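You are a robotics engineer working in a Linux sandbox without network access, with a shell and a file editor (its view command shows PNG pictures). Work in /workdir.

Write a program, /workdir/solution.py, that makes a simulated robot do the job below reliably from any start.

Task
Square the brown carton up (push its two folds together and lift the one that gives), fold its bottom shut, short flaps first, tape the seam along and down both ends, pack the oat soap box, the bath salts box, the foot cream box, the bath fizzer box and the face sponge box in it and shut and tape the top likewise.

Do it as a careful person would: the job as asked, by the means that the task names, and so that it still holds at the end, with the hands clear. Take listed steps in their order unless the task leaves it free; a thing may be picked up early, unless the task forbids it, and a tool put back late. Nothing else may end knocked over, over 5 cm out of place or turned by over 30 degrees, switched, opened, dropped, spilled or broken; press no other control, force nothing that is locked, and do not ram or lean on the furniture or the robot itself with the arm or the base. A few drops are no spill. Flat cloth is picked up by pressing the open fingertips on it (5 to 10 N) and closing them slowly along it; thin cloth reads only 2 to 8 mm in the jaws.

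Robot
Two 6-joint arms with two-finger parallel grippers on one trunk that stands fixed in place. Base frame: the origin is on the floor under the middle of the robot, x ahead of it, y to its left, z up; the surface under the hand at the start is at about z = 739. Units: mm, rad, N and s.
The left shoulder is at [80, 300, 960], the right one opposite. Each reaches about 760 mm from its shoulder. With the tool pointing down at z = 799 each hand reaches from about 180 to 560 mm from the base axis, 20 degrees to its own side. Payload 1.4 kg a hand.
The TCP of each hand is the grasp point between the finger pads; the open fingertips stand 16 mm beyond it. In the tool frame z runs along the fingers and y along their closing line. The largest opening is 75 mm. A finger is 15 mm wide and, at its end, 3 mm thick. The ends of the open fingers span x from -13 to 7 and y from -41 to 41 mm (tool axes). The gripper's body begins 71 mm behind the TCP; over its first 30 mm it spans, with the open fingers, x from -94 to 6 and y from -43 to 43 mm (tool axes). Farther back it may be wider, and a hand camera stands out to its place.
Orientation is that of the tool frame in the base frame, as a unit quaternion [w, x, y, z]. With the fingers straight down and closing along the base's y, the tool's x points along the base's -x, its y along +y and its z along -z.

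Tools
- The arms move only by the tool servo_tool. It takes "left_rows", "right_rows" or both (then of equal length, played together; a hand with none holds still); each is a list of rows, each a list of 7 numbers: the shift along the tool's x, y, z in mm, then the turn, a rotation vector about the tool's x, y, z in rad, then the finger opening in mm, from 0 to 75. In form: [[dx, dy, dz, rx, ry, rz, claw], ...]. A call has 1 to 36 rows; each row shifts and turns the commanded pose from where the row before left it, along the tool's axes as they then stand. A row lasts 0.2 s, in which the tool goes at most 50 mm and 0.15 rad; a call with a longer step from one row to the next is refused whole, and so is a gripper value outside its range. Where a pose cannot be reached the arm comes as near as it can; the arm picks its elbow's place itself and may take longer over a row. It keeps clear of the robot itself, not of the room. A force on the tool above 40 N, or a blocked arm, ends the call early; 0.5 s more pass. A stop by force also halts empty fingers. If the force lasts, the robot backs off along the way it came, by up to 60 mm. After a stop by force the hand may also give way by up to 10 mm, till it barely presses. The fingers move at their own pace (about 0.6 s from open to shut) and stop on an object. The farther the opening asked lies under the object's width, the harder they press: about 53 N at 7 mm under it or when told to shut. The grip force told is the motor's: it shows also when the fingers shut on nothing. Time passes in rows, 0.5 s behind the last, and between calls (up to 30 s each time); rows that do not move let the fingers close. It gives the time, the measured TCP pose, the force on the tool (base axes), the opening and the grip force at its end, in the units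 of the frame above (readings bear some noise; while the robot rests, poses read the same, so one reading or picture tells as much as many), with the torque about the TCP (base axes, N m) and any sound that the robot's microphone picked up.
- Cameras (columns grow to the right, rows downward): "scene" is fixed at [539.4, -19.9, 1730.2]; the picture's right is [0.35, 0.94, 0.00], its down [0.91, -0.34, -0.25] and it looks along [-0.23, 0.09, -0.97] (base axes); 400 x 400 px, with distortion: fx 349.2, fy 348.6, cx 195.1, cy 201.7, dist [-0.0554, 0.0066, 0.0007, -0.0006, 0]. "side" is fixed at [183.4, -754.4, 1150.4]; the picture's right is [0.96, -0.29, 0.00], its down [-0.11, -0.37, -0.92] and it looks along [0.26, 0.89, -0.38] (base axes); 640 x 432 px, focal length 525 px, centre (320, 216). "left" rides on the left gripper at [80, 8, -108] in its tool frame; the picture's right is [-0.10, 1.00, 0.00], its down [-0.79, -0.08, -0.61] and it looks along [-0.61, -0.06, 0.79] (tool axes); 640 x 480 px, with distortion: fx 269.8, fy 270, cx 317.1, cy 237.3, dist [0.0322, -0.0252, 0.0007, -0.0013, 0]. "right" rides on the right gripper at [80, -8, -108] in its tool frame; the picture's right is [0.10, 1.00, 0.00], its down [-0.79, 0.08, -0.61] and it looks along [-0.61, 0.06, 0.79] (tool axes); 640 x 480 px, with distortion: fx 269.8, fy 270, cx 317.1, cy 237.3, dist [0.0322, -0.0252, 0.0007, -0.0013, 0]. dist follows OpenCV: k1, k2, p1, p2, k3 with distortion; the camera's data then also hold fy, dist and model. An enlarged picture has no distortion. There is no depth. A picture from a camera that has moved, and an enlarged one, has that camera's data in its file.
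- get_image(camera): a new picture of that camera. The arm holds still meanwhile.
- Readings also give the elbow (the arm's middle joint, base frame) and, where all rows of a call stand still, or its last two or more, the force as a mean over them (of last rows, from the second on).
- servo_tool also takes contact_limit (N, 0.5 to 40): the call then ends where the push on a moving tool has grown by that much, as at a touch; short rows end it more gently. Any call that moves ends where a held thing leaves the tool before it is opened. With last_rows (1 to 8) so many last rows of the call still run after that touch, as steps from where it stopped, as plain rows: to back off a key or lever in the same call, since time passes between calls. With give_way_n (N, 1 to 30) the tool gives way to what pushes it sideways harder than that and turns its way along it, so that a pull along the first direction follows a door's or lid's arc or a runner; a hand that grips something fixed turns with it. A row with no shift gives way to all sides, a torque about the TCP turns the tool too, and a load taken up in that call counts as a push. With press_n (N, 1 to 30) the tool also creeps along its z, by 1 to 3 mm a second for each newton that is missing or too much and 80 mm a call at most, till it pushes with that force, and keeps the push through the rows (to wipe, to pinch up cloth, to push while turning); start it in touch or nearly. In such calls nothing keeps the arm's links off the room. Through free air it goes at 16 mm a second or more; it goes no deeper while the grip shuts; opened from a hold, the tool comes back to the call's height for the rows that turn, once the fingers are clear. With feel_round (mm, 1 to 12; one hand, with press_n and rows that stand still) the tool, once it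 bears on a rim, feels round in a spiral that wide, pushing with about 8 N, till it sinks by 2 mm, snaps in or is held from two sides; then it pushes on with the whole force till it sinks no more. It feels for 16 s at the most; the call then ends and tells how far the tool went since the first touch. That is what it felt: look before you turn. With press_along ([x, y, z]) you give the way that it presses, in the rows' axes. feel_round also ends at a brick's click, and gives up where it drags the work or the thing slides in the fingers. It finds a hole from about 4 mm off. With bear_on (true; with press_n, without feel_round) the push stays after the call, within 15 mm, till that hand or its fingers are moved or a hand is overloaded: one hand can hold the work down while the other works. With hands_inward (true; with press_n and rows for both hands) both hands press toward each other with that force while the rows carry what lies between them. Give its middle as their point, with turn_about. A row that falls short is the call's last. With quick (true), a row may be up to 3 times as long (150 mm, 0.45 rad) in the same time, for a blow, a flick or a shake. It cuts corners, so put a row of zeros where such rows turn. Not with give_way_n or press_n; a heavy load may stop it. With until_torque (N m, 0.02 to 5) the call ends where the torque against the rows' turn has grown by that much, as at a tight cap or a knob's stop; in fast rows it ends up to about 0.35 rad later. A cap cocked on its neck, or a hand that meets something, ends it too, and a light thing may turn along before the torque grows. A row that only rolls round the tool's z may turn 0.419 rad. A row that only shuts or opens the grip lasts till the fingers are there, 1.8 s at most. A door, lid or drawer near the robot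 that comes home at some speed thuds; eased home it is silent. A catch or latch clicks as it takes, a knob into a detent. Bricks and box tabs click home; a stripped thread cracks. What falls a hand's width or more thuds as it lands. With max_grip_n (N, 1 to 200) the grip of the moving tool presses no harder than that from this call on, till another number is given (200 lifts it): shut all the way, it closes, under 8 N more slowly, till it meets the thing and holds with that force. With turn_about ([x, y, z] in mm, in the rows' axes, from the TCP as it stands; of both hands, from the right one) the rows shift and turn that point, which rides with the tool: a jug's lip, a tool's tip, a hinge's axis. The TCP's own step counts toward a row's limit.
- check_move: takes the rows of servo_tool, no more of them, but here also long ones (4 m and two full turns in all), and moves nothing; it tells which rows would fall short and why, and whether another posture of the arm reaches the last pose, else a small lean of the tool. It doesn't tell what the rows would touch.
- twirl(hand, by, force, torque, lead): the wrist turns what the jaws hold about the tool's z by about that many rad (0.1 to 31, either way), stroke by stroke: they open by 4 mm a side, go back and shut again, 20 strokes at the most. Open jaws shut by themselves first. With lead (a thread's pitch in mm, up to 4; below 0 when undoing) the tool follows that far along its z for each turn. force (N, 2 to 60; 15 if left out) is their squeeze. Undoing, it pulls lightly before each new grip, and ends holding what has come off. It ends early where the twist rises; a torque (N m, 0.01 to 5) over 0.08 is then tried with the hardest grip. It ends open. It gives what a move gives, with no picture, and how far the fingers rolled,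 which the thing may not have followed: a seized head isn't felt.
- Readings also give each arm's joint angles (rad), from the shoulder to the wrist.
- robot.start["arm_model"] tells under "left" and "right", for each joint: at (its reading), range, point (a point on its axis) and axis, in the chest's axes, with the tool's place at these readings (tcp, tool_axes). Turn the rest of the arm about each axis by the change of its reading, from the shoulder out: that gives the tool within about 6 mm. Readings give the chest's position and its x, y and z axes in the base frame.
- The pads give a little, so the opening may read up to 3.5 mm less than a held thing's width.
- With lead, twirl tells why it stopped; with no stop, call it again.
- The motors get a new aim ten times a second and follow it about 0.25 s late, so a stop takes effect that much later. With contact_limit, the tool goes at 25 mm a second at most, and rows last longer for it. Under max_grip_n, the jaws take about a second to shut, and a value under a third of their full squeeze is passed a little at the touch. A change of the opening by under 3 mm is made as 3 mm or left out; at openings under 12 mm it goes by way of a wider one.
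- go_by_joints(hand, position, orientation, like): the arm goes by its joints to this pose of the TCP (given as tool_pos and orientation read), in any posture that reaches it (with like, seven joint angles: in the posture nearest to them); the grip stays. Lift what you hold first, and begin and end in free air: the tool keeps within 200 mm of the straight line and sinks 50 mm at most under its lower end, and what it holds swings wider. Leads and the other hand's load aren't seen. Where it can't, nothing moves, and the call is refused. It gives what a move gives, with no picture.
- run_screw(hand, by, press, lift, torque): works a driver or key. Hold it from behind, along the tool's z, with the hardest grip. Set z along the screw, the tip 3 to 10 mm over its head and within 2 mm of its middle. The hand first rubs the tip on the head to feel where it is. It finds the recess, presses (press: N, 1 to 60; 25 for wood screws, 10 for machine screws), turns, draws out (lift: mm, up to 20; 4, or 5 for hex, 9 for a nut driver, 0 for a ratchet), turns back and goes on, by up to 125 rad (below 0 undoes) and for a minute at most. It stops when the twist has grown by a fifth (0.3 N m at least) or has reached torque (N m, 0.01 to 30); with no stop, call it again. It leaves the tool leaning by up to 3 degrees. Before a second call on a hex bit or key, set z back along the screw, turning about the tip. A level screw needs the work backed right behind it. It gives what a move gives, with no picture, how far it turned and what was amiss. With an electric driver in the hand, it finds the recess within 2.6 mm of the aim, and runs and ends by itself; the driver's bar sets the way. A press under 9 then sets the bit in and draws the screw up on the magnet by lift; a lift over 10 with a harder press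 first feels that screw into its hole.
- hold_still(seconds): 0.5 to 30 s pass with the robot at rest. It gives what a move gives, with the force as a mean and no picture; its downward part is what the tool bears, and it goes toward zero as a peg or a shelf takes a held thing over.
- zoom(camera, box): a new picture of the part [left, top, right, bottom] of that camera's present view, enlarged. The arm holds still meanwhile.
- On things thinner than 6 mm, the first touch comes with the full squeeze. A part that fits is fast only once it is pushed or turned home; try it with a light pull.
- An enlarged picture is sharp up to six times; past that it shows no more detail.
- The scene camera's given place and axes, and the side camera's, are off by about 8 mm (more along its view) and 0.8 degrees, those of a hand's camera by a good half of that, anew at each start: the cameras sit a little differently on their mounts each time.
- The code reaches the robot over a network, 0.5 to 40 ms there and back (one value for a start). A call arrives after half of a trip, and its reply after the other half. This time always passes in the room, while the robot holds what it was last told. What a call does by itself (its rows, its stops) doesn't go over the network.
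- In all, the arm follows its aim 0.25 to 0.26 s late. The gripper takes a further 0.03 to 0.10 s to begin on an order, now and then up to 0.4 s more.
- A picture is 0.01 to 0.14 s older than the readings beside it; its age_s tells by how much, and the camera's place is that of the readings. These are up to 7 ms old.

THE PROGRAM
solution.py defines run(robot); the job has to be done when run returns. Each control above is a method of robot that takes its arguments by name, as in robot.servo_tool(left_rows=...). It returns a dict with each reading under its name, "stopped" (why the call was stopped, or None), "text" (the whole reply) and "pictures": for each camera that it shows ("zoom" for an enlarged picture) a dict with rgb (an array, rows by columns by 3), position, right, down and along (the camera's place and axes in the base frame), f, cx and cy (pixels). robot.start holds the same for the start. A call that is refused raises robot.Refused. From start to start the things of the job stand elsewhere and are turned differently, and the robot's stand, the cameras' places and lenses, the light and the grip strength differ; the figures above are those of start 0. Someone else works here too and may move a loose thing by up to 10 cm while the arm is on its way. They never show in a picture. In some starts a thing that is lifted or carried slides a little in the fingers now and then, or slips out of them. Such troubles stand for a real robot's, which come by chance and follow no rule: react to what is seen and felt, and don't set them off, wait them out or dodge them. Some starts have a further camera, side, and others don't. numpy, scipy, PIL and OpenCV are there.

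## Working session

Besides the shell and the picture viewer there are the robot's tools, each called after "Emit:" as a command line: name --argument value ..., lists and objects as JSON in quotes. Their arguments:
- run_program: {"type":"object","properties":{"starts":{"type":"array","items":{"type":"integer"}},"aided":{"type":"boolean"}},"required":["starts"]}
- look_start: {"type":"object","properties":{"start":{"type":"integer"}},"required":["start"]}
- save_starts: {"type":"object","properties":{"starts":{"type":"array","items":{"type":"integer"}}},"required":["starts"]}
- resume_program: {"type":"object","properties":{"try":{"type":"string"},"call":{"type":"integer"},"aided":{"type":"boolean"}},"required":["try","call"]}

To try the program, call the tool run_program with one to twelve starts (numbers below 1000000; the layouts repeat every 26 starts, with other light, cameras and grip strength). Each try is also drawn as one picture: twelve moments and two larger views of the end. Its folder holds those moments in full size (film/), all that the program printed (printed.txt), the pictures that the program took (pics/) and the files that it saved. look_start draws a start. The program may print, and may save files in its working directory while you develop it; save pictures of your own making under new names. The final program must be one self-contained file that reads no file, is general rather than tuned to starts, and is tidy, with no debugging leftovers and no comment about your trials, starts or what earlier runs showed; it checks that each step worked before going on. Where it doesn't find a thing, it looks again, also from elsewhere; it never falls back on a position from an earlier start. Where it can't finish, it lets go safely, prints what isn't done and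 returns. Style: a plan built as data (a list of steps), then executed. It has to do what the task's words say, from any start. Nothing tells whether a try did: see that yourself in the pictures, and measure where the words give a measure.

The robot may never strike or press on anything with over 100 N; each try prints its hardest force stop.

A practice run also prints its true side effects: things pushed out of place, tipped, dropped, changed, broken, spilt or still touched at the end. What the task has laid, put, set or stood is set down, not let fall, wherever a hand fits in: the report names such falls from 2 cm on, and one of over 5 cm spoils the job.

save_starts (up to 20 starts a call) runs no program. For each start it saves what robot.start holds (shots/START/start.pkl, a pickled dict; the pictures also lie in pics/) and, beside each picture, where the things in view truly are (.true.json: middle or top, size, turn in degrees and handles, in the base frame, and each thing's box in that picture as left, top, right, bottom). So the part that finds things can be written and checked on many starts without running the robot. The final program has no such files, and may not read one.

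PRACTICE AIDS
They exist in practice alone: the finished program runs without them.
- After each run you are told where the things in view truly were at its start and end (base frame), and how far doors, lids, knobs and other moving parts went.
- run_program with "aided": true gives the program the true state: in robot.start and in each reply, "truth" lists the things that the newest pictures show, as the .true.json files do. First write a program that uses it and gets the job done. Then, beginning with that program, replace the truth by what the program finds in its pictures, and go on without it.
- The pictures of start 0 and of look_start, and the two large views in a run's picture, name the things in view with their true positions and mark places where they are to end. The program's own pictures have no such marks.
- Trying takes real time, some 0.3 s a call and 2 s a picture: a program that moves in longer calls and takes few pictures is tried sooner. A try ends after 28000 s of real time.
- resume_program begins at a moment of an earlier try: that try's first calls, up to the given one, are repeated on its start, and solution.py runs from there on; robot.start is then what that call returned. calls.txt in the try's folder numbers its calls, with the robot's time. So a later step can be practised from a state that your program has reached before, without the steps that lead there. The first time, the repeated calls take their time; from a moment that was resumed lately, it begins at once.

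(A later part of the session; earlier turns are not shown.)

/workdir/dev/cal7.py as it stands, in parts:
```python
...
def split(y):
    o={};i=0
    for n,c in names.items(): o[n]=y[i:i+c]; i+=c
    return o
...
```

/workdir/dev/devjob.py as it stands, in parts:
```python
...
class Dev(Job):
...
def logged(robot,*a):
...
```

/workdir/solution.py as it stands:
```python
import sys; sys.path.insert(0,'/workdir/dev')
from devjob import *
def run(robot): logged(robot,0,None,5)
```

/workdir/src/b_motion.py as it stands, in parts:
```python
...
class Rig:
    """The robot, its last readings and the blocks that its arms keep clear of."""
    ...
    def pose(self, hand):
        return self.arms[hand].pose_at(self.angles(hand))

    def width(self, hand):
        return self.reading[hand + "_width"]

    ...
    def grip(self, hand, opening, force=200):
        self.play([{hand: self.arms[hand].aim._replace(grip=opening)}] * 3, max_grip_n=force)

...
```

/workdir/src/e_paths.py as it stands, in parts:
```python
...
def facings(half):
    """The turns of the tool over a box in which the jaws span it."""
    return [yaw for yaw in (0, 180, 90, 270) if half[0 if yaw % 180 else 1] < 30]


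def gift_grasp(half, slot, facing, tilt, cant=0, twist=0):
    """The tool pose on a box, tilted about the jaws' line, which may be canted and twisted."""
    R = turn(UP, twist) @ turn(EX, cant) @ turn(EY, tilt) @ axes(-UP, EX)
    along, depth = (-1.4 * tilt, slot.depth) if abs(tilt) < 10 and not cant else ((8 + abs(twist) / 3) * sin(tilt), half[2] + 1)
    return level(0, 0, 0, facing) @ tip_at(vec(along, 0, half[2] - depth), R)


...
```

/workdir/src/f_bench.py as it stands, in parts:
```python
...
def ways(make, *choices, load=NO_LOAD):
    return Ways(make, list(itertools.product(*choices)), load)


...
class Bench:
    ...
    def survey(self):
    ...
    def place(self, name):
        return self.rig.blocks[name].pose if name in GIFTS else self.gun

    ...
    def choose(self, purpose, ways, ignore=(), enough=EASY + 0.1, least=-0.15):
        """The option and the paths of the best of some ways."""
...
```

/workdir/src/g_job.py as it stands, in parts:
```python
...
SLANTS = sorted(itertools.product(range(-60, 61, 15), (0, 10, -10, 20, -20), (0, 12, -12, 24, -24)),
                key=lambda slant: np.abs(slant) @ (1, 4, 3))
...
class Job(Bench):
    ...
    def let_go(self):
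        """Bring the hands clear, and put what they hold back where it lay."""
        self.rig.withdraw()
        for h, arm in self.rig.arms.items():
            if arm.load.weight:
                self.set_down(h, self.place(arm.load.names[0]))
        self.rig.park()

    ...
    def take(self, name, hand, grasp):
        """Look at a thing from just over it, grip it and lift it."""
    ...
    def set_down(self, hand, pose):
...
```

```bash
cd /workdir; cat src/b_motion.py
```

```text
from a_geometry import *

# ---------------------------------------------------------------- motion

Aim = namedtuple("Aim", "pose grip force near", defaults=(None, ZERO, ()))
Aim.__doc__ = """A tool pose, the finger opening, the force to put on the work there,
and the blocks that nothing but shut fingertips may touch."""
Load = namedtuple("Load", "names grasp balls weight centre contact")
Load.__doc__ = """What a hand carries: the names of its blocks, the tool's pose on it, and in the
tool frame the balls that fill it, its weight's centre and the point that does the work."""
NO_LOAD = Load((), Pose(), np.zeros((0, 4)), 0, ZERO, TIP)
DOWN = axes(-UP, -EX)
TURNS = [turn(UP, way) @ turn(EY, -lean) @ turn(UP, roll - way) @ DOWN
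         for lean in range(0, 76, 15)
         for way in np.linspace(0, 360, max(1, round(22 * sin(lean))), endpoint=False)
         for roll in range(0, 360, 30)]
PARKED = vec(0.1, -0.7, 2.1, 1.15, 1.57, 0)


def tip_at(point, R):
    return Pose(point - R @ TIP, R)


def shifted(path, by):
    return [aim._replace(pose=aim.pose + by) for aim in path]


class Arm:
    """One arm. Its poses are true ones; its joint angles and its command are the motors'."""

    def __init__(self, hand):
        self.hand = hand
        self.base, self.offsets = Pose(), np.zeros(6)
        self.aim = self.command = None
        self.load, self.push, self.astray = NO_LOAD, ZERO, False

    def pose_at(self, q):
        return self.base @ tool_pose(self.hand, q + self.offsets)

    def solve(self, pose):
        """Joint angles for a pose, and how far (rad) they are from any limit."""
        q, margin = joints(self.hand, self.base.inverse() @ pose)
        q -= self.offsets
        return q, min(margin, *(q - JOINT_LOW).tolist(), *(JOINT_HIGH - q).tolist())

    def joints(self):
        return self.solve(self.aim.pose)[0]

    def yielding(self, aim):
        """The joint angles under whose command the soft joints come to rest at the aim."""
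        q = self.solve(aim.pose)[0]
        torque = joint_torque(self.hand, q + self.offsets, self.load.contact, aim.force)
        torque += joint_torque(self.hand, q + self.offsets, self.load.centre, UP * self.load.weight)
        return np.clip(q + torque / JOINT_STIFFNESS, JOINT_LOW, JOINT_HIGH)

    def balls(self, q, grip=None):
        grip = self.aim.grip if grip is None else grip
        carried = np.vstack([hand_balls(self.hand, grip), self.load.balls])
        balls = arm_balls(self.hand, np.atleast_2d(q) + self.offsets, carried)
        balls[..., :3] = self.base @ balls[..., :3]
        return balls


class Rig:
    """The robot, its last readings and the blocks that its arms keep clear of."""

    berth, doubted = 10, ()

    def __init__(self, robot):
        self.robot = robot
        self.reading = robot.start
        self.arms = {h: Arm(h) for h in SIDE}
        self.blocks = {}
        self.sounds = []
        self.random = np.random.default_rng(0)
        self.take_stock()

    def take_stock(self, *hands):
        """Take the measured poses for the commanded ones."""
        for h in hands or SIDE:
            arm = self.arms[h]
            arm.command, arm.astray = self.read_pose(h), bool(hands)
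            arm.aim = Aim(self.pose(h), 0 if arm.load.weight else min(75, max(0, self.width(h))))

    def read_pose(self, hand):
        w, x, y, z = self.reading[hand + "_orientation"]
        return Pose(self.reading[hand + "_tool_pos"], Rotation.from_quat([x, y, z, w]).as_matrix())

    def angles(self, hand):
        return joints(hand, self.read_pose(hand))[0]

    def pose(self, hand):
        return self.arms[hand].pose_at(self.angles(hand))

    def width(self, hand):
        return self.reading[hand + "_width"]

    def force(self, hand):
        return vec(*self.reading.get(hand + "_mean force", self.reading[hand + "_force"]))

    def wait(self, seconds):
        self.reading = self.robot.hold_still(seconds=seconds)

    def move(self, paths, speed=25, rest=0):
        """Lead the hands through lists of aims, together, at so many mm a row."""
        paths = {h: [p] if isinstance(p, Aim) else p for h, p in paths.items()}
        tracks = {h: [self.arms[h].aim] for h in paths}
        for i in range(max(map(len, paths.values()))):
            legs, count = {}, 1
            for h, path in paths.items():
                a, b = tracks[h][-1], path[min(i, len(path) - 1)]
                legs[h] = a, b
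                contact = self.arms[h].load.contact
                count = max(count, norm(b.pose.p - a.pose.p) / speed, norm(b.force - a.force) / 4,
                            norm(b.pose @ contact - a.pose @ contact) / speed,
                            norm(turn_vector(a.pose.R.T @ b.pose.R)) / min(0.13, speed / 150))
            count = int(np.ceil(count - 1e-6))
            for h, (a, b) in legs.items():
                pivot = Pose(self.arms[h].load.contact)
                tracks[h] += [Aim((a.pose @ pivot).toward(b.pose @ pivot, t) @ pivot.inverse(),
                                  a.grip if b.grip is None else b.grip,
                                  a.force + (b.force - a.force) * t)
                              for t in np.arange(1, count + 1) / count]
        steps = [{h: track[k] for h, track in tracks.items()}
                 for k in range(1, len(tracks[next(iter(tracks))]))]
        self.play(steps + steps[-1:] * rest)

    def play(self, steps, **options):
        rows, origins = {h: [] for h in steps[0]}, []
        for k, step in enumerate(steps):
            commands = {h: tool_pose(h, self.arms[h].yielding(aim)) for h, aim in step.items()}
            jumps = [self.arms[h].command.inverse() @ c for h, c in commands.items()]
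            count = 1 + int(max(max(norm(j.p) / 49, norm(turn_vector(j.R)) / 0.147) for j in jumps))
            origins += [k] * count
            for h, aim in step.items():
                arm = self.arms[h]
                first = arm.command
                for t in np.arange(1, count + 1) / count:
                    command = first.toward(commands[h], t)
                    row = arm.command.inverse() @ command
                    rows[h].append([float(v) for v in (*row.p, *turn_vector(row.R), aim.grip)])
                    arm.command, arm.aim, arm.push = command, aim, aim.force
        aims = {h: arm.aim for h, arm in self.arms.items()}
        for k in range(0, len(origins), 36):
            self.reading = self.robot.servo_tool(**{h + "_rows": r[k:k + 36] for h, r in rows.items()}, **options)
            self.sounds += re.findall(r"\w+", str(self.reading.get("heard", "")))
            self.berth = min(20, self.berth + 3 * ("meet the robot's body" in self.reading["text"]))
            trouble = self.reading["stopped"]
            for h, arm in self.arms.items():
                arm.astray |= h + " hand out of reach" in self.reading["text"]
                if arm.load.weight and (self.width(h) < 12 or h + " hand): the held thing left" in str(trouble)):
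                    trouble, arm.load = "the %s has slipped from the fingers" % arm.load.names[0], NO_LOAD
            if self.reading["stopped"]:
                self.take_stock()
            if idle := re.search(r"row (\d+).*the held thing left", str(trouble)):
                return self.play([{**aims, **step} for step in steps[origins[k + int(idle[1]) - 1]:]], **options)
            if trouble:
                raise Failed(trouble)

    def resync(self, hand):
        """After a row that fell short, bring the robot's command back to the one kept here."""
        arm = self.arms[hand]
        if arm.astray:
            x, y, z, w = Rotation.from_matrix(arm.command.R).as_quat().tolist()
            try:
                self.reading = self.robot.go_by_joints(hand=hand, position=arm.command.p.tolist(),
                                                       orientation=[w, x, y, z])
                arm.astray = False
            except self.robot.Refused:
                self.take_stock(hand)

    def shift(self, hand, by, **options):
        aim = self.arms[hand].aim
        self.move({hand: Aim(aim.pose + by, aim.grip)}, **options)

    def grip(self, hand, opening, force=200):
        self.play([{hand: self.arms[hand].aim._replace(grip=opening)}] * 3, max_grip_n=force)

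    def lag(self, hand, aim):
        contact = self.arms[hand].load.contact
        return aim.pose @ contact - self.pose(hand) @ contact

    def steer(self, hand, path, speed, limit=20):
        """Follow a path aim by aim, making up for where the soft arm comes to rest; gives the last lag."""
        trim = ZERO
        for aim in path:
            self.move({hand: aim._replace(pose=aim.pose + trim)}, speed, rest=1)
            lag = self.lag(hand, aim)
            if norm(lag) > limit:
                raise Failed("the %s hand has met something on its way" % hand)
            trim = np.clip(trim + 0.7 * lag, -8, 8)
        return lag

    def lead(self, paths, speed):
        """Follow paths with a thing between both hands' tips, squeezing along the line between them."""
        trims, swing = {h: ZERO for h in SIDE}, np.eye(3)
        for pair in zip(*(paths[h] for h in SIDE)):
            aims = dict(zip(SIDE, pair))
            self.move({h: aim._replace(pose=aim.pose + trims[h], force=swing @ aim.force)
                       for h, aim in aims.items()}, speed, rest=1)
            lags = {h: self.lag(h, aim) * (1, 1, 0) for h, aim in aims.items()}
            line = pair[0].pose @ TIP - pair[1].pose @ TIP
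            askew = lags["left"] - lags["right"]
            trims = {h: np.clip(trims[h] + 0.5 * (lags[h] - s * unit(line) * (askew @ unit(line)) / 2), -30, 30)
                     for h, s in SIDE.items()}
            swing = turn(UP, heading(line - askew) - heading(line))
            self.lags = getattr(self, "lags", [])[-20:] + ["%d,%d/%d,%d" % (*lags["left"][:2], *lags["right"][:2])]  # DEV
            if max(map(norm, lags.values())) > 45 or askew @ unit(line) > 24:
                raise Failed("the fingertips have slipped")

    def gaps(self, hand, q, grip=None, ignore=()):
        """Clearance (mm) of the arm at each of the joint angles."""
        balls = self.arms[hand].balls(q, grip)
        ignore = (*ignore, *self.arms[hand].load.names)
        blocks = ROBOT_BLOCKS + [b for name, b in self.blocks.items() if name not in ignore]
        gaps = [block_gap(balls, block) for block in blocks]
        gaps.append(block_gap(balls[:, :-LINK_BALLS], Block(Pose(SHOULDER * (1, SIDE[hand], 1)), vec(55, 55, 55))))
        if "other arm" not in ignore:
            other = self.arms[OTHER[hand]]
            gaps.append(ball_gap(balls, other.balls(other.joints())) - 10)
        return np.min(gaps, 0)

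    def ease(self, paths, ignore=(), beat=-np.inf):
        """How easily the paths can be followed; below zero they cannot."""
        score, angles = 1, {}
        for h, path in paths.items():
            angles[h] = []
            for aim in path:
                q, margin = self.arms[h].solve(aim.pose)
                score = min(score, margin - 0.05)
                if score <= beat:
                    return score
                angles[h].append(q)
        for h, path in paths.items():
            for aim, q in zip(path, angles[h]):
                if aim.near and score > beat:
                    balls = self.arms[h].balls(q, aim.grip)[:, 0 if aim.grip else FINGERTIP_BALLS:]
                    score = min(score, *(block_gap(balls, block)[0] / 25 for block in aim.near))
        if score <= beat:
            return score
        grips = {h: max(a.grip or 0 for a in path) for h, path in paths.items()}
        commands = {h: [(self.arms[h].yielding(aim) if aim.force.any() else q) - self.arms[h].offsets
                        for aim, q in zip(path, angles[h])] for h, path in paths.items()}
        balls = {h: self.arms[h].balls(angles[h] + commands[h], grips[h]) for h in paths}
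        if len(paths) == 2:
            ignore = (*ignore, "other arm")
            score = min(score, (ball_gap(*balls.values()).min() - 8) / 50)
        for h in paths:
            score = min(score, self.gaps(h, angles[h], grips[h], ignore).min() / 60,
                        (block_gap(balls[h], ROBOT_BLOCKS[0]).min() - self.berth) / 30)
        return score

    def best(self, make, options, ignore=(), enough=np.inf, least=-np.inf):
        """The easiest of the paths that make(*option) gives: (ease, option, paths).

        An option that has just failed counts as barely possible.
        """
        best = (least, None, None)
        for option in options:
            paths = make(*option)
            score = self.ease(paths, ignore, best[0]) if paths else least
            if self.doubted and score > best[0] and str(option) in self.doubted:
                score = min(score, 0.06)
            if score > best[0]:
                best = (score, option, paths)
            if score >= enough:
                break
        return best

    def route(self, hand, goal, grip, ignore):
        """Joint angles that lead from the arm's aim to the goal through free air."""
        first = self.arms[hand].joints()
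        ends = np.array([first, goal])
        weight = vec(450, 450, 400, 250, 200, 130) + 150 * bool(self.arms[hand].load.weight > 3)
        end_gaps = self.gaps(hand, ends, grip, ignore)

        def free(a, b, room):
            q = np.linspace(a, b, int(norm((b - a) * weight) / 20) + 2)
            away = norm((q[:, None] - ends) * weight)
            needed = np.minimum(room, (end_gaps - 3 + 0.1 * away).min(1))
            return all((self.gaps(hand, q[k::3], grip, ignore) >= needed[k::3]).all()
                       for k in (1, 0, 2)[:len(q)])

        def length(way):
            return norm(np.diff(way, axis=0) * weight).sum()

        low, high = JOINT_LOW + vec(.2, .8, .5, .1, .25, .1), JOINT_HIGH - vec(.2, .2, .1, .1, .25, .1)
        for room, spread in ((35, 0.5), (25, 0.8), (15, 1.2), (8, 1.2)):
            ways = [ends]
            for _ in range(300):
                size = spread * self.random.uniform(0.2, 1)
                common = self.random.normal(0, size, 6)
                shares = [(0.5,), (0.1, 0.9), (0, 1), (0.1,), (0.9,)][self.random.integers(5)]
                vias = [first + (goal - first) * t + common + self.random.normal(0, size / 3, 6)
                        for t in shares]
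                ways.append(np.array([first, *np.clip(vias, low, high), goal]))
            for way in sorted(ways, key=length):
                if all(free(a, b, room) for a, b in zip(way, way[1:])):
                    return way
        raise Failed("no free way for the %s arm" % hand)

    def travel(self, hand, aim, ignore=(), speed=40):
        """Go to an aim round everything known."""
        self.resync(hand)
        grip = self.arms[hand].aim.grip if aim.grip is None else aim.grip
        way = self.route(hand, self.arms[hand].solve(aim.pose)[0], grip, ignore)
        path = []
        for a, b in zip(way, way[1:]):
            line = np.linspace(a, b, 9)
            p, R, _ = forward(hand, line)
            rows = max(norm(np.diff(p + R @ self.arms[hand].load.contact, axis=0)).max() / speed,
                       norm(np.diff(p, axis=0)).max() / speed,
                       norm(turn_vector(np.swapaxes(R[:-1], 1, 2) @ R[1:])).max() / 0.125,
                       np.abs(b - a).max() / 8 / 0.2) * 8.4
            path += [Aim(self.arms[hand].pose_at(q), grip) for q in np.linspace(a, b, int(rows) + 2)[1:]]
            path.append(path[-1])
        self.move({hand: path}, speed)
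        self.resync(hand)

    def park(self, *hands):
        for h in hands or SIDE:
            if norm(self.arms[h].joints() - PARKED) > 0.02:
                self.travel(h, Aim(self.arms[h].pose_at(PARKED)))

    def withdraw(self):
        """Ease off whatever the hands press on, and raise them till they are clear."""
        paths = {}
        for h, arm in self.arms.items():
            paths[h] = [Aim(arm.aim.pose + -15 * arm.push / max(norm(arm.push), 1), arm.aim.grip)]
            while len(paths[h]) < 11 and self.gaps(h, arm.solve(paths[h][-1].pose)[0], None, ["other arm"]) < 15:
                higher = paths[h][-1].pose.back(8) + 14 * UP
                if arm.solve(higher)[1] < 0:
                    break
                paths[h].append(Aim(higher, arm.aim.grip))
        self.move(paths, 12)
```

```bash
cd /workdir; cat src/f_bench.py; ls runs/093_start16; cat lg.sh; sh lg.sh runs/093_start16 9 14
```

```text
from e_paths import *

# ---------------------------------------------------------------- what is on the table

SURVEY = [(-0.03, 0.13, 2.53, -0.35, 1.13, 1.62), (-0.01, 0.46, 1.95, 0.53, 0.68, 1.43),
          (1.0, 0.56, 0.96, 1.33, 1.82, 1.69), (0.84, 0.83, 0.83, 1.18, 1.72, -0.83),
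          (0.89, -0.08, 2.62, 0, 2.41, -1.8), (0.24, 0.25, 1.26, 1.36, 1.21, -1.45)]
EASY = 0.25
MOVES = [vec(*move) for move in itertools.product(range(-270, 181, 30), range(-240, 241, 40), range(-80, 81, 8))]
NUDGES = [vec(*move) for move in itertools.product((0, 15, -15), (0, 10, -10, 20, -20), (0, 4, -4))]
Ways = namedtuple("Ways", "make options load", defaults=(NO_LOAD,))
Ways.__doc__ = "The paths make(*option) that would do a thing, with this load in the right hand."


def ways(make, *choices, load=NO_LOAD):
    return Ways(make, list(itertools.product(*choices)), load)


def together(left, right, match=lambda a, b: True):
    options = [pair for pair in itertools.product(left.options, right.options) if match(*pair)]
    return Ways(lambda a, b: {**left.make(*a), **right.make(*b)}, options)


def inside(block, area):
    """How far a block keeps from the edges of the one that it stands on."""
    at = area.pose.inverse() @ block.pose
    return (area.half - np.abs(at.p) - np.abs(at.R) @ block.half)[:2].min()


class Bench:
    """Keeps track of the things on the table, and chooses places and paths among them."""

    def __init__(self, robot):
        self.rig = Rig(robot)
        self.eyes = Eyes(self.rig)
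        self.table = self.height = self.carton = self.gun = self.gun_home = None
        self.guesses, self.chosen, self.packed = [], [], {}

    def note(self, *what, **how):  # DEV
        pass  # DEV

    def survey(self):
        rig, eyes, height = self.rig, self.eyes, 739
        rig.blocks = {"table": Block(Pose((900, 0, 750)), vec(750, 1200, 80)),
                      "leaflet": Block(Pose((800, 0, 850)), vec(240, 900, 400)),
                      "wall": Block(Pose((400, 580, 1000)), vec(900, 200, 900))}
        rig.park("right", "left")
        views = [eyes.look("scene", vec(520, y, height), 560) for y in (-330, 0, 330)]
        more = []
        for h, target in (("left", vec(470, 330, height)), ("right", vec(430, -520, height))):
            for q in SURVEY:
                rig.travel(h, Aim(tool_pose(h, q), 75))
                more.append(eyes.look(h))
            eyes.peer(h, target, 390)
            views.append(eyes.look(h))
            rig.park(h)
            views.append(eyes.look(h))
        self.height = eyes.calibrate(views + more, height)
        self.note("survey", views=views + more)  # DEV
        self.table = table = find_table(views + more, self.height)
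        rig.blocks = {"table": table, "leaflet": find_leaflet(views, table),
                      "wall": Block(table.pose @ Pose((0, table.half[1] + 200, 0)), vec(1500, 200, 1500))}
        self.take_inventory(views)

    def take_inventory(self, views):
        blocks, table = self.rig.blocks, self.table
        self.gun = table.pose @ Pose(table.half * (0, -0.8, 1))
        self.see_gun(views)
        self.gun_home = self.gun
        blocks["tape tray"] = find_tray(views, (170, 335, 12), self.gun @ Pose((-140, 50, -29)))
        spots = [spot(views, name, table, 22, 30, self.screens()) for name in GIFTS]
        places = [place for place, amount in spots if amount > 0.3]
        middle = np.median(places or [table.pose @ (table.half * (-0.5, 0.6, 1)) + 22 * UP], 0)
        close = self.eyes.watch(middle, hands=["left"])
        blocks["gift tray"] = tray = find_tray(views + close, (190, 280, 12), Pose(middle - 16 * UP))
        for name in GIFTS:
            blocks[name] = Block(tray.pose, GIFTS[name] / 2)
            self.see_gift(name, views + close)
        x, y, _ = (tray.pose.p + self.gun @ HANDLE) / 2
        self.guesses = [lying(level(x, y, self.height + 7, heading(self.gun @ HUB - tray.pose.p)), 0)]
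        self.see_carton(views)

    def trays(self):
        return [block for name, block in self.rig.blocks.items() if name.endswith("tray")]

    def screens(self):
        return [block for name, block in self.rig.blocks.items()
                if name in ("leaflet", "tape gun", "handle", "carton")]

    def seek(self, what, find, place, views):
        """Find a thing in the given views, else in new ones of its place and of those beside it."""
        places = [place + y * self.table.pose.R[:, 1] for y in (0, 130, -130)]
        others = (outlook(at) for at in places for outlook in (self.eyes.watch, self.eyes.overlook))
        for views in itertools.chain([views] if views else [], others):
            found = find(views, NEAR) or find(views, FAR)
            self.note(what, views=views, found=found)  # DEV
            if found:
                return found
        raise Failed("the %s is not to be seen" % what)

    def see_gun(self, views=None):
        def find(views, reach):
            return find_gun(views, self.table, self.gun if self.gun_home and reach == NEAR else None)
        self.mark("tape gun", self.seek("tape gun", find, self.gun @ HUB, views))

    def see_gift(self, name, views=None):
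        blocks = self.rig.blocks
        x, y, _ = place = blocks[name].pose.p
        sizes = [np.roll(2 * blocks[name].half, k) for k in range(1 if views else 3)]

        def find(views, reach):
            area = self.table if reach == FAR else Block(Pose((x, y, self.height)), vec(60, 60, 0))
            return find_gift(views, area, name, sizes, blocks["gift tray"], self.screens())
        blocks[name] = self.seek(name, find, place, views)

    def see(self, name, views=None):
        """Find the tape gun or a box again; gives its pose."""
        if name in GIFTS:
            self.see_gift(name, views)
        else:
            self.see_gun(views)
        return self.place(name)

    def place(self, name):
        return self.rig.blocks[name].pose if name in GIFTS else self.gun

    def mark(self, name, pose):
        blocks = self.rig.blocks
        if name in GIFTS:
            blocks[name] = blocks[name]._replace(pose=pose)
        else:
            self.gun = pose
            blocks.update(gun_blocks(pose))

    def see_packed(self, name, box, views):
        """Note where a box lies in the carton's frame, if its edges show near where it should."""
        frame, walls = self.carton.pose, self.carton.panels()[:8]
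        pose, support = Tracer(views, None, walls).locate(solid(2 * box.half), frame @ box.pose, 24, range(-12, 13, 4), 4)
        self.note(name, views=views, found=pose, option=support)  # DEV
        if support < 0.45:
            raise Failed("the %s does not show in the carton" % name)
        self.packed[name] = box._replace(pose=frame.inverse() @ pose)
        self.rig.blocks.pop(name, None)

    def see_lost(self, name):
        """Look for a box in the carton, and else beside it."""
        carton, sizes = self.carton, [np.roll(GIFTS[name], k) for k in range(3)]
        self.eyes.peer(PACKER, carton.pose.p, 380, (0, 25))
        views = [self.eyes.look(PACKER), *self.eyes.watch(carton.pose.p)]
        floor = Block(carton.pose @ Pose((FLOOR + self.base(name) - 7) * UP), vec(100, 65, 0))
        box = find_gift(views, floor, name, sizes, None, carton.panels()[:8])
        self.note(name, views=views, found=box)  # DEV
        if box:
            self.packed[name] = box._replace(pose=carton.pose.inverse() @ box.pose)
            self.rig.blocks.pop(name, None)
        else:
            self.see_gift(name)

    def base(self, name):
        """How high over the carton's floor a box is to rest."""
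        under = self.packed.get(SLOTS[name].under)
        return 2 * under.half[2] if under else 0

    def see_load(self, hand, pivot=ZERO, swing=6):
        """Measure how a load has shifted in the fingers, and swung about a point of the tool's frame."""
        arm, tool = self.rig.arms[hand], self.rig.pose(hand)
        name, view = arm.load.names[0], self.eyes.look(hand)
        view.free[:] = np.inf
        half = self.rig.blocks[name].half

        def held(x):
            return tool @ Pose(pivot + x[:3], turn(EY, x[3])) @ Pose(-pivot) @ arm.load.grasp.inverse()

        if name in GIFTS:
            x = Tracer([view], name).refine(lambda x: [Block(held(x), half)], (7, 1, 2, swing))
        else:
            x = fit_reel(view, held, (7, 1.5, 0, swing))
        arm.load = load(name, half, held(x * (1, 0, 1, 1)).inverse() @ tool)
        self.note("load", option=tuple(x.round(1)), views=[view])  # DEV
        return norm(x[:3])

    def see_carton(self, views=None):
        """Find the carton in whichever of the guessed states fits best."""
        def find(views, reach):
            tracer = Tracer(views)
            for yaw in (0, 90, -90, 180) if reach == FAR and self.guesses[0].below else [0]:
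                fits = [find_carton(tracer, guess.moved((0, 0, yaw)), reach) for guess in self.guesses]
                carton, support = max(fits, key=lambda fit: fit[1])
                self.supports = [fit[1] for fit in fits]  # DEV
                if support > 0.48:
                    return carton.at(carton.pose) if yaw else carton
        self.expect(self.seek("carton", find, self.guesses[0].pose.p, views))

    def expect(self, carton, *others):
        self.carton, self.guesses = carton, [carton, *others]
        self.rig.blocks["carton"] = carton.bounds()

    def rate(self, ways, ignore=(), **limits):
        """The ease of the best of some ways, its option and its paths."""
        arm = self.rig.arms["right"]
        held, arm.load = arm.load, ways.load
        best = self.rig.best(ways.make, ways.options, ("carton", "other arm", *ignore), **limits)
        arm.load = held
        return best

    def choose(self, purpose, ways, ignore=(), enough=EASY + 0.1, least=-0.15):
        """The option and the paths of the best of some ways."""
        ease, option, paths = self.rate(ways, ignore, least=least, enough=enough)
        self.note(purpose, ease=ease, option=option)  # DEV
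        if not paths:
            raise Failed("the arms have no room for " + purpose)
        self.chosen = [option]
        return option, paths

    def room(self, block, own=("carton",), overhang=0):
        """How far a block on the table is from its edge, from other things and from a hand at the gun."""
        points = stretches([block]).mean(1)
        balls = np.column_stack([points, np.zeros(len(points))])
        others = [Block(b.pose, b.half + {"leaflet": 0, "handle": (20, 20, 60)}.get(name, 60 * UP))
                  for name, b in self.rig.blocks.items() if name not in ("table", *own)]
        return min(inside(block, self.table) + overhang, *(block_gap(balls, other) for other in others + ROBOT_BLOCKS))

    def spots(self, name, half, wish):
        """The free poses on its tray and on the table for a thing's foot, those near a wish first."""
        tray, table = "gift tray" if name in GIFTS else "tape tray", self.table
        block = self.rig.blocks[tray]
        places = [(block.pose @ Pose((x, y, 1)), tray) for x in (0, -28, 28) for y in range(-110, 111, 22)]
        places += [(table.pose @ Pose(table.half * (-1, 0, 1) + (x, y, 0)), None)
                   for x in range(75, 400, 45) for y in range(-520, 521, 26)]
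        for place, under in sorted(places, key=lambda spot: norm((spot[0].p - wish)[:2]) + 150 * (not spot[1]))[:180]:
            for yaw in range(0, 360, 15 if name in GIFTS else 5):
                foot = Block(place @ level(*half * UP, yaw), half)
                if (not under or inside(foot, block) > 20) and self.room(foot, (name, "handle", under)) > 25:
                    yield foot.pose

    def station(self, carton, needs, space=lambda carton: [carton]):
        """A place near a carton's with room for space(carton), where needs(carton) can be done."""
        def cost(move):
            return 0.08 * move.any() + norm(move * (1, 1, 2)) / 3000 + max(0, 410 - carton.pose.p[0] - move[0]) / 1500

        overhang = 45 if carton.below else 0 if carton.is_upright else 55
        best, chosen, found = -0.4, ZERO, carton
        for moves in (MOVES, NUDGES):
            for move in sorted((chosen + move for move in moves), key=cost):
                least = best + cost(move)
                if least >= EASY:
                    break
                moved = carton.moved(move)
                room = min(self.room(state.bounds(), overhang=overhang) for state in space(moved))
                ease = min(EASY, (room + 8 * carton.is_flat) / 80)
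                for need in needs(carton.at(moved.pose)) if ease > least else ():
                    ease = min(ease, self.rate(need, ["table"], enough=ease, least=least)[0])
                    if ease <= least:
                        break
                if ease > least:
                    best, chosen, found = ease - cost(move), move, moved
        self.note("station", ease=best, option=(*found.pose.p[:2], heading(found.pose.R[:, 0]), apart(found.pose, carton.pose)))  # DEV
        return found
calls.txt
film
film.png
log.txt
pics
printed.txt
solution.py
state3.pkl
views.pkl
# lg.sh RUN FROMSTEP [TOSTEP] [exclude]
sed -n "/^== $2 /,/^== ${3:-99} /p" runs/$1/log.txt | grep -vE "${4:-lags|roll |station}" | cut -c1-135sed: can't read runs/runs/093_start16/log.txt: No such file or directory
```

```bash
cd /workdir; sh lg.sh 093_start16 9 15; cat runs/093_start16/printed.txt | tail -20 | cut -c1-200
```

```text
== 9 pack the bath salts (969 s, #489)
  packing the bath salts box 0.24 (12 0 180 0 20) 
   saw bath salts box 427,263 az71 | err 0,0,-1 a0.0
  grip  ([-1.  1.  0.] 48.6 26.8) 
  load  (-2.2 -0.2 0.1 0.3) 
  load  (-1.9 -0.4 1.2 2) 
  low  [-0.  1. -2.] 
  bath salts box  0.669 
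   saw bath salts box 507,12 az67 | err 1,0,0 a-0.6
   in: salts [  0 -37 -26] 0
== 10 pack the oat soap (1003 s, #511)
  relay 0.25 (0.1 442,249/157 [-0.3  0.  -1. ]) 
   saw oat soap box 512,233 az68 | err 1,1,-1 a0.5
   saw oat soap box 511,233 az68 | err 0,1,-1 a0.7
  grip  ([-1. -1. -3.] 49.8 27.2) 
  load  (-1.5 -0.2 1.3 0) 
  load  (0.5 -0.1 0.9 -1.5) 
   saw oat soap box 438,251 az156 | err 2,3,-1 a-0.5
  packing the oat soap box 0.14 (5 0 0 0 20) 
   saw oat soap box 437,250 az156 | err 1,2,-1 a-0.1
  grip  ([-1.  1. -0.] 49.8 27.1) 
  load  (-1.8 -0.2 0.5 0.2) 
  load  (-0.6 -0.3 0.7 1.3) 
  low  [-0.  1. -2.] 
  oat soap box  0.63 
   saw oat soap box 442,41 az66 | err 0,0,0 a-0.4
   in: soap [  4  25 -29] 0 salts [  0 -38 -26] 0
== 11 make room between them (1057 s, #550)
  the gap in the carton 0.14 (0 20) 
  bath salts box  0.647 
   saw bath salts box 516,8 az67 | err 2,1,0 a0.4
  oat soap box  0.687 
   saw oat soap box 426,48 az66 | err 2,0,0 a-0.2
   in: soap [  4  49 -29] 0 salts [  0 -50 -26] 0
== 12 pack the foot cream (1076 s, #560)
  packing the foot cream box 0.14 (12 0 0 0 20) 
   saw foot cream box 507,336 az159 | err 2,4,-1 a0.4
  grip  ([-0.  0. -1.] 31.8 23.5) 
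  load  (-2.1 0.1 0.1 -0.3) 
  >> heard: crack
  load  (0.1 0.2 0.3 -0.6) 
  low  [-0.  1. -0.] 
  foot cream box  0.608 
   saw foot cream box 473,32 az66 | err 4,5,0 a-0.1
   in: soap [  4  49 -29] 0 salts [  0 -50 -26] 0 cream [  1  -1 -29] 0
== 13 pack the face sponge (1108 s, #581)
  packing the face sponge box 0.18 (12 0 0 0 20) 
   saw face sponge box 502,345 az163 | err 2,3,-1 a-3.1
   saw face sponge box 502,346 az168 | err 2,4,-1 a2.0
  grip  ([-0.  2. -1.] 41.9 25.9) 
  load  (-1.8 0.1 0.6 -0) 
  >> heard: thud
  >> stopped in row 11 (left hand): the held thing left the tool; the commanded pose is now the measured one
pack the face sponge box: the face sponge box has slipped from the fingers
  tips [130.3 -46.7 163.3] [-375.    78.   162.5] [632, 573]
#593 L e[0 0 0] F[ 2 -1  2] w3 R e[0 0 0] F[0 0 0] w75 c[468  26 795] az68 w89 th89.3 kb90 fb90 lb90
   saw carton 469,28 az67 sk-0.2 f4,-1,-2,0 q56 | err 1,2,0 a-0.0 sk-0.7 f0,-1,0,0
   saw face sponge box NOTHING 
   saw face sponge box 726,161 az167 | err 5,-5,-1 a4.9
  relay 0.25 (0.1 442,249/157 [-0.7 -0.  -0.7]) 
   saw face sponge box 729,166 az166 | err 8,0,-1 a3.3
   saw face sponge box 729,165 az163 | err 8,-1,-1 a0.9
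  grip  ([-0. -0. -1.] 42.6 26.1) 
  load  (0.8 0.3 0.5 1) 
  load  (-1.4 0.5 0.3 3.8) 
   saw face sponge box 437,254 az151 | err 2,2,-1 a-2.2
  packing the face sponge box 0.28 (12 0 0 180 20) 
   saw face sponge box 437,254 az153 | err 2,2,-1 a-0.8
  grip  ([-1. -0. -1.] 40.6 25) 
  load  (-1.1 -0.2 1 0.1) 
  load  (-0.7 0.1 1.1 0.7) 
  low  [-0.  0. -3.] 
  face sponge box  0.687 
   saw face sponge box 506,13 az68 | err 2,1,0 a0.7
   in: soap [  4  49 -29] 0 salts [  0 -50 -26] 0 cream [  1  -1 -29] 0 sponge [  1 -39   8] 0
== 14 pack the bath fizzer (1221 s, #658)
  relay 0.23 (0.1 442,249/-97 [ 0.5 -0.  -0.9]) 
   saw bath fizzer box 582,393 az65 | err 3,5,-1 a2.5
  grip  ([-0.  0. -2.] 48.6 26.2) 
  load  (-1.3 0.2 0.1 -0.1) 
  load  (-0.1 0.3 0.3 -0.1) 
   saw bath fizzer box 443,253 az-3 | err 1,0,-1 a5.3
  packing the bath fizzer box 0.13 (5 0 180 0 20) 
   saw bath fizzer box 444,254 az80 | err 2,1,-1 a-0.9
  grip  ([-1. -0. -1.] 48.2 26.2) 
  load  (-1.1 -0 1 0.1) 
  load  (1 -0.1 0.5 0.5) 
  low  [-1.  0. -1.] 
  bath fizzer box  0.591 
   saw bath fizzer box 442,40 az67 | err 1,0,0 a-0.2
   in: soap [  3  49 -29] 0 salts [  1 -49 -26] 0 cream [  1   0 -29] 0 fizzer [ 2 30  7] 0 sponge [  1 -39   8] 1
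== 15 fold the short top (1278 s, #695)
[1] stopped in row 9 (right hand): the force on the tool passed its limit 
[6] the tape does not stick
[13] the face sponge box has slipped from the fingers
last step 18
```

```bash
cd /workdir; sed -n 560,575p runs/093_start16/calls.txt | cut -c1-200; grep -l "crack" runs/*/log.txt; grep -h GENTLY old/*/e_paths.py | sort | uniq -c
```

```text
560 1076.5 s hold_still
561 1080.5 s servo_tool
562 1081.5 s hold_still
563 1081.6 s get_image
564 1083.3 s servo_tool
565 1084.6 s servo_tool
566 1086.9 s servo_tool
567 1087.0 s get_image
568 1088.5 s servo_tool
569 1093.6 s servo_tool
570 1093.6 s get_image
571 1095.6 s servo_tool
572 1097.1 s servo_tool
573 1098.5 s servo_tool
574 1099.4 s servo_tool
575 1100.5 s servo_tool
runs/093_start16/log.txt
      5 GENTLY = 28
```

```bash
cd /workdir; cat go.sh; cat at.sh; ls dev; wc dev/main.py dev/*.py | tail -40; sh at.sh 093_start16 12
```

```text
cat > /workdir/solution.py <<F
import sys; sys.path.insert(0,'/workdir/dev')
from devjob import *
def run(robot): logged(robot,$1)
F
# at.sh RUN STEP : call number to resume from
t=$(grep "^== $2 " runs/$1/log.txt | sed 's/.*(\([0-9]*\) s.*/\1/'); awk -v t=$t '$4=="hold_still" && $2>t-1.2 && $2<t+1.2 {n=$1} END {print n}' runs/$1/calls.txt
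__pycache__
acts.py
cal1.py
cal2.py
cal3.py
cal4.py
cal5.py
cal6.py
cal7.py
cal8.py
cal9.py
calall.py
cam.py
ceval.py
col.py
col2.py
cset.py
cshow.py
dbg.py
design.py
devjob.py
dry.py
dry2.py
dry3.py
dstep.py
ed.py
exp.py
f1.py
f10.py
f2.py
f3.py
f4.py
f5.py
f6.py
f7.py
f8.py
f9.py
g1.py
g2.py
g3.py
g4.py
g5.py
gun.py
inv.py
kin.py
lay.py
leadspy.py
lib.py
ov.py
pic.py
s1.py
s2.py
s3.py
s4.py
s5.py
s6.py
s7.py
sets.py
slstat.py
st.py
t.py
t1.py
t2.py
tab1.py
     7     24    331 dev/ed.py
    14     41   1111 dev/exp.py
    12     27    478 dev/f1.py
    22    111   1604 dev/f10.py
    30    100   1810 dev/f2.py
    25     89   1631 dev/f3.py
    23     93   1194 dev/f4.py
    18     98   1600 dev/f5.py
     9     39    660 dev/f6.py
    20     78   1132 dev/f7.py
    15    103   1383 dev/f8.py
    15     70   1019 dev/f9.py
    16     73   1081 dev/g1.py
    10     39    682 dev/g2.py
     6     20    277 dev/g3.py
     5     24    470 dev/g4.py
     6     18    360 dev/g5.py
    13     35    620 dev/gun.py
    13     77   1020 dev/inv.py
    59    175   3516 dev/kin.py
    17     63   1070 dev/lay.py
    15     43    631 dev/leadspy.py
   165    696   9670 dev/lib.py
    14     48    887 dev/ov.py
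     5     25    281 dev/pic.py
    31     98   1904 dev/s1.py
    10     45    727 dev/s2.py
    25     66   1185 dev/s3.py
    37    141   1767 dev/s4.py
    31    196   1532 dev/s5.py
    13     56    903 dev/s6.py
    11     39    672 dev/s7.py
     9     38    548 dev/sets.py
    32    172   2460 dev/slstat.py
    13     67    873 dev/st.py
     9     41    528 dev/t.py
     5     20    219 dev/t1.py
    10     38    588 dev/t2.py
    13     47    694 dev/tab1.py
  1587   6455 102435 total
560wc: dev/main.py: No such file or directory
```

```bash
cd /workdir; cat dev/devjob.py
```

```text
import sys,traceback,contextlib; sys.path.insert(0,'/workdir/dev')
from dbg import *
from g_job import *
def short(o):
    if isinstance(o,Pose): return '%d,%d/%d'%(*o.p[:2],heading(o.R[:,0]))
    if isinstance(o,(tuple,list)): return '('+' '.join(short(x) for x in o)+')'
    if isinstance(o,np.ndarray): return str(o[:,2].round(1)) if o.ndim==2 else str(o.round())
    return '%.3g'%o if isinstance(o,float) else str(o)
def compare(s,what,f):
    T=s.rig.robot.T; I=lambda v:','.join('%d'%round(x) for x in v)
    if not f: return 'NOTHING '+I(100*np.array(s.supports if what=='carton' else []))
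    P=getattr(f,'pose',f); o='%s az%d'%(I(P.p[:2]),heading(P.R[:,0]))+(' sk%.1f f%s q%s'%(f.skew,I(f.flaps),I(100*np.array(s.supports))) if what=='carton' else '')
    try:
        if what=='carton':
            c=true_carton(T,1 if f.below else -1); return o+' | err %s a%.1f sk%.1f f%s'%(I(P.p-c.pose.p),wrap(heading(P.R[:,0])-heading(c.pose.R[:,0])),c.skew,I(np.nan_to_num(c.flaps,nan=-99)))
        if what=='tape gun': t=T['red tape gun']; return o+' | err %s a%.1f'%(I(P@(-233,33,0)-t['handles'][0]),wrap(heading(P.R[:,0])-t['yaw']))
        t=T['brown carton' if 'flat' in what else what]; return o+' | err %s a%.1f'%(I(P@(-75*('flat' in what),0,0)-t['centre']),wrap(heading(P.R[:,0])-t['yaw'],90))
    except Exception: return o
class Dev(Job):
    def __init__(s,robot):
        spy=Spy(robot); old=spy.saved()
        if old: s.__dict__.update(old); s.rig.robot=spy; s.rig.reading=spy.start; s.rig.sounds=[]; s.__dict__.setdefault('packed',{}); s.__dict__.setdefault('guesses',[s.carton]); s.rig.blocks.pop('gun',0) and s.mark('tape gun',s.gun)
        else:
            Job.__init__(s,spy); s.rig.cams={c:dict(p,rgb=np.zeros(np.shape(p['rgb'])[:2]+(1,),np.uint8)) for c,p in spy.start['pictures'].items() if c=='side'}
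        def keep():
            s.rig.reading={k:v for k,v in s.rig.reading.items() if k!='pictures'}; return s.__dict__
        spy.keep=keep; s.t0=time.time()
        if DRY: robot.rig=s.rig; robot.job=s
    def note(s,what,ease=None,option=None,views=None,**k):
        if ease is not None or option is not None: print(' ',what,'' if ease is None else '%.2f'%ease,short(option),'cpu%d'%(time.time()-s.t0) if DRY else '',flush=True)
        if 'failed' in k:
            if not DRY:
                print('  tips',*[s.carton.top.inverse()@(s.rig.pose(h)@TIP) for h in SIDE if s.carton],[f.lineno for f in traceback.extract_tb(sys.exc_info()[2]) if 'g_job' in f.filename]); snap(s.rig,'#%d'%s.rig.robot.n,SIDE,s.carton and s.carton.pose.p)
                views=[s.eyes.look('scene',s.carton and s.carton.pose.p),*map(s.eyes.look,SIDE)]
            s.left-=1
            if not s.left: raise Stop()
        if DRY: return
        if 'snap' in k: snap(s.rig,'#%d %s'%(s.rig.robot.n,what),[h for h,a in s.rig.arms.items() if a.aim.grip<70],k['snap'])
        if 'inside' in k:
            T=s.rig.robot.T; s.seenT={**getattr(s,'seenT',{}),**T}
            try: c=true_carton(T,1).pose
            except Exception: c=s.carton.pose+vec(-2,0,-1)
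            print('   in:',*['%s %s %d'%(n.split()[1],(c.inverse()@T[n]['centre']).round().astype(int),wrap(T[n].get('yaw',0)-heading(c.R[:,0]),180)) for n in GIFTS if n in T and norm(c.p-T[n]['centre'])<120])
        if 'found' in k: print('   saw',what,compare(s,what,k['found']),flush=True)
        if views:
            with open('views.pkl','ab') as f: pickle.dump((what,views,s.rig.robot.T,s.carton,s.height,s.rig.blocks,{h:s.rig.pose(h) for h in SIDE}),f)
    def do(s,first=0,last=None,tries=4):
        first=first or s.rig.robot.step
        if last and last<0: last=first-last
        for k,step in list(enumerate(PLAN))[first:last]:
            s.rig.wait(.5); print('== %d %s (%.0f s, #%d)'%(k,' '.join(step.goal.split()[:4]),s.rig.reading['clock'],s.rig.robot.n),flush=True); s.rig.robot.save(True); s.left=tries
            if not s.attempt(step): print('GIVEN UP'); break
        if last is None: s.attempt(Step('clear',Job.let_go))
        s.rig.wait(.5); s.rig.robot.save(True)
class Stop(Exception): pass
def logged(robot,*a):
    with open('log.txt','w') as f, contextlib.redirect_stdout(f):
        try: Dev(robot).do(*a)
        except Stop: print('STOPPED')
        except Exception: print('CRASH',traceback.format_exc()[-500:].replace('\n','|'))
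    L=open('log.txt').read().splitlines(); k=''
    for l in L:
        if l.startswith('=='): k=l.split()[1]
        elif l and l[0] not in ' #': print('[%s]'%k,l if 'CRASH' in l else l.split(': ',1)[-1][:70])
    print('last step',k)
```

```bash
cd /workdir; cat > solution.py <<'F'
import sys; sys.path.insert(0,'/workdir/dev')
from devjob import *
import b_motion
def run(robot):
    old=b_motion.Rig.play
    def play(s,steps,**o):
        old(s,steps,**o); r=s.reading
        print('   play',len(steps),o,'w',r['left_width'],'g',r['left_grasp_force'],'F',r['left_force'],r.get('heard'),s.pose('left').p.round())
    b_motion.Rig.play=play
    logged(robot,0,-1,2)
F
```

```text
(no output)
```

Emit:
resume_program --try "093_start16" --call 560 --aided true

```text
start 16: the program ran to its end; ended at 1109 s after 22 calls; force stops 1, the hardest at 40 N; side effects: parcel cream broken; picture: runs/094_start16/film.png
truly, at the start (base frame, mm): oat soap box middle [508.0, 223.0, 766.0], turned 65.0 degrees; brown carton inside top [417.0, 18.0, 821.0], turned -101.0 degrees; bath salts box middle [426.0, 260.0, 769.0], turned 70.0 degrees; foot cream box middle [505.0, 332.0, 766.0], turned -21.0 degrees; bath fizzer box middle [579.0, 387.0, 770.0], turned -27.0 degrees; face sponge box middle [495.0, 421.0, 765.0], turned -18.0 degrees; brown carton back bottom flap middle [344.0, -120.0, 754.0], turned to 0.0 degrees (shut 90.0, open 0.0); brown carton right bottom flap middle [341.0, -155.0, 747.0], turned to -0.0 degrees (shut 90.0, open 0.0); brown carton front bottom flap middle [373.0, 27.0, 744.0], turned to 0.0 degrees (shut 90.0, open 0.0); brown carton left bottom flap middle [384.0, 61.0, 751.0], turned to 0.0 degrees (shut 90.0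, open 0.0); brown carton back wall middle [432.0, -137.0, 754.0], turned to 178.0 degrees (shut 90.0, open 0.0); brown carton right wall middle [425.0, -172.0, 747.0], turned to 2.0 degrees (shut 90.0, open 0.0); brown carton left wall middle [467.0, 44.0, 751.0], turned to 2.0 degrees (shut 90.0, open 0.0); brown carton back top flap middle [519.0, -154.0, 754.0], turned to 0.0 degrees (shut 90.0, open 0.0); gift tray middle [500.0, 319.0, 749.0], turned -23.0 degrees; brown carton front top flap middle [548.0, -7.0, 744.0], turned to 0.0 degrees (shut 90.0, open 0.0)
truly, at the end (base frame, mm): brown carton middle [539.0, -3.0, 795.0], turned -113.0 degrees; oat soap box middle [424.0, 48.0, 766.0], turned 67.0 degrees; brown carton inside top [469.0, 27.0, 750.0], turned -113.0 degrees; bath salts box middle [515.0, 7.0, 769.0], turned -113.0 degrees; foot cream box middle [469.0, 27.0, 766.0], turned -113.0 degrees; bath fizzer box middle [579.0, 388.0, 770.0], turned -27.0 degrees; face sponge box middle [495.0, 421.0, 765.0], turned -18.0 degrees; brown carton back top flap middle [396.0, 55.0, 884.0], turned to -1.0 degrees (shut 90.0, open 0.0); brown carton front top flap middle [539.0, -3.0, 884.0], turned to 0.2 degrees (shut 90.0, open 0.0); brown carton left top flap middle [511.0, 129.0, 880.0], turned to 0.0 degrees (shut 90.0, open 0.0); brown carton right top flap middle [425.0, -77.0, 880.0], turned to -0.0 degrees (shut 90.0, open 0.0); brown carton back wall middle [397.0, 55.0, 795.0], turned to 90.7 degrees (shut 90.0, open 0.0); brown carton left wall middle [511.0, 129.0, 795.0], turned to 89.3 degrees (shut 90.0, open 0.0); brown carton right wall middle [425.0, -77.0, 795.0], turned to 89.3 degrees (shut 90.0, open 0.0); brown carton back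 bottom flap middle [432.0, 40.0, 745.0], turned to 90.2 degrees (shut 90.0, open 0.0); brown carton front bottom flap middle [504.0, 12.0, 745.0], turned to 90.2 degrees (shut 90.0, open 0.0)
truly, parts that move: brown carton back bottom flap turns from 90 (shut) to 0 (open) degrees: 0 at the start, -3.4 to 90.3 on the way, 90.2 at the end; brown carton right bottom flap turns from 90 (shut) to 0 (open) degrees: -0 at the start, -0.4 to 146.3 on the way, 89.8 at the end; brown carton front bottom flap turns from 90 (shut) to 0 (open) degrees: 0 at the start, 0 to 90.3 on the way, 90.2 at the end; brown carton left bottom flap turns from 90 (shut) to 0 (open) degrees: 0 at the start, 0 to 143.5 on the way, 89.8 at the end; brown carton back wall turns from 90 (shut) to 0 (open) degrees: 178 at the start, 45 to 178 on the way, 90.7 at the end; brown carton right wall turns from 90 (shut) to 0 (open) degrees: 2 at the start, 2 to 135 on the way, 89.3 at the end; brown carton left wall turns from 90 (shut) to 0 (open) degrees: 2 at the start, 2 to 135 on the way, 89.3 at the end; brown carton back top flap turns from 90 (shut) to 0 (open) degrees: 0 at the start, -1 to 4.4 on the way, -1 at the end
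last step 12
```

```bash
cd /workdir; cut -c1-150 runs/094_start16/log.txt
```

```text
== 12 pack the foot cream (1078 s, #1)
  packing the foot cream box 0.14 (12 0 0 0 20) 
   play 17 {} w 55.5 g 0.1 F [-6.0, -1.0, -0.4] None [504. 331. 852.]
   saw foot cream box 506,335 az158 | err 1,3,-1 a-0.1
   play 5 {} w 55.5 g 0.1 F [-0.2, -0.2, 1.5] None [504. 333. 816.]
   play 4 {} w 55.5 g 0.1 F [0.1, 0.4, 0.8] None [507. 335. 782.]
   play 3 {'max_grip_n': 28} w 31.8 g 22.6 F [1.4, -0.4, 0.9] None [506. 335. 780.]
  grip  ([-0.  0. -1.] 31.8 22.6) 
  load  (-2.4 0.3 0.4 -0.4) 
  >> heard: crack
   play 5 {} w 30.9 g 24.7 F [-0.3, 0.4, -1.8] crack [503. 334. 847.]
   play 22 {} w 30.9 g 24.8 F [-0.8, 0.2, -1.1] None [467.  30. 998.]
  load  (0.6 0.1 0.3 -0.7) 
   play 7 {} w 30.9 g 24.7 F [-0.4, 0.9, 0.1] None [468.  29. 918.]
   play 5 {} w 30.9 g 24.1 F [-1.5, 0.1, -1.4] None [470.  30. 867.]
   play 4 {} w 30.9 g 24.9 F [1.4, 0.1, -0.4] None [469.  28. 828.]
   play 2 {} w 30.9 g 24.4 F [0.7, 0.1, -0.5] None [469.  30. 825.]
   play 3 {} w 30.9 g 24.6 F [-0.3, 0.8, 0.5] None [471.  30. 798.]
  low  [-1.  1. -1.] 
   play 3 {'max_grip_n': 28} w 42.9 g 0.0 F [2.5, -2.2, 3.2] None [471.  30. 797.]
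   play 3 {'max_grip_n': 200} w 42.9 g 0.1 F [2.1, -2.2, 3.4] None [471.  30. 797.]
   play 11 {} w 42.9 g 0.0 F [2.9, -3.1, 0.3] None [468.  28. 912.]
  foot cream box  0.639 
   saw foot cream box 473,31 az66 | err 4,4,0 a-0.1
   in: soap [  3  49 -29] 0 salts [  1 -51 -26] 0 cream [  1  -1 -29] 0
   play 4 {} w 42.9 g 0.1 F [-0.2, 0.8, -1.0] None [469.  27. 990.]
```

```bash
cd /workdir; cat > solution.py <<'F'
import sys; sys.path.insert(0,'/workdir/dev')
from devjob import *
import g_job
def run(robot):
  with open('log.txt','w') as f, contextlib.redirect_stdout(f):
    s=Dev(robot); s.left=99; s.survey(); rig=s.rig; out=[]
    g_job.GENTLY=12
    for name in GIFTS:
        try:
            pose,half=rig.blocks[name]
            grasps=[gift_grasp(half,SLOTS[name],facing,*sl) for sl in SLANTS[:30] for facing in facings(half)]
            (grasp,),_=s.choose('x',ways(functools.partial(s.pickings,name,pose,'left'),grasps),rig.blocks,0.1)
            s.take(name,'left',grasp)
            o=[]
            for F in (12,16,18,20,22,24,26,28,31,34,38,42,48,200):
                n=len(rig.sounds); rig.grip('left',0,F); rig.grip('left',0,F)
                o.append('%d:%.0f/%.1f'%(F,rig.reading['left_grasp_force'],rig.width('left')))
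                if 'crack' in rig.sounds[n:]: o[-1]+=' CRACK'; break
            print(name,*o); out.append(name.split()[1]+' '+o[-1])
            s.set_down('left',s.place(name))
        except Failed as e: print('F',e); s.let_go()
  print(*out,sep='; ')
F
```

```text
(no output)
```

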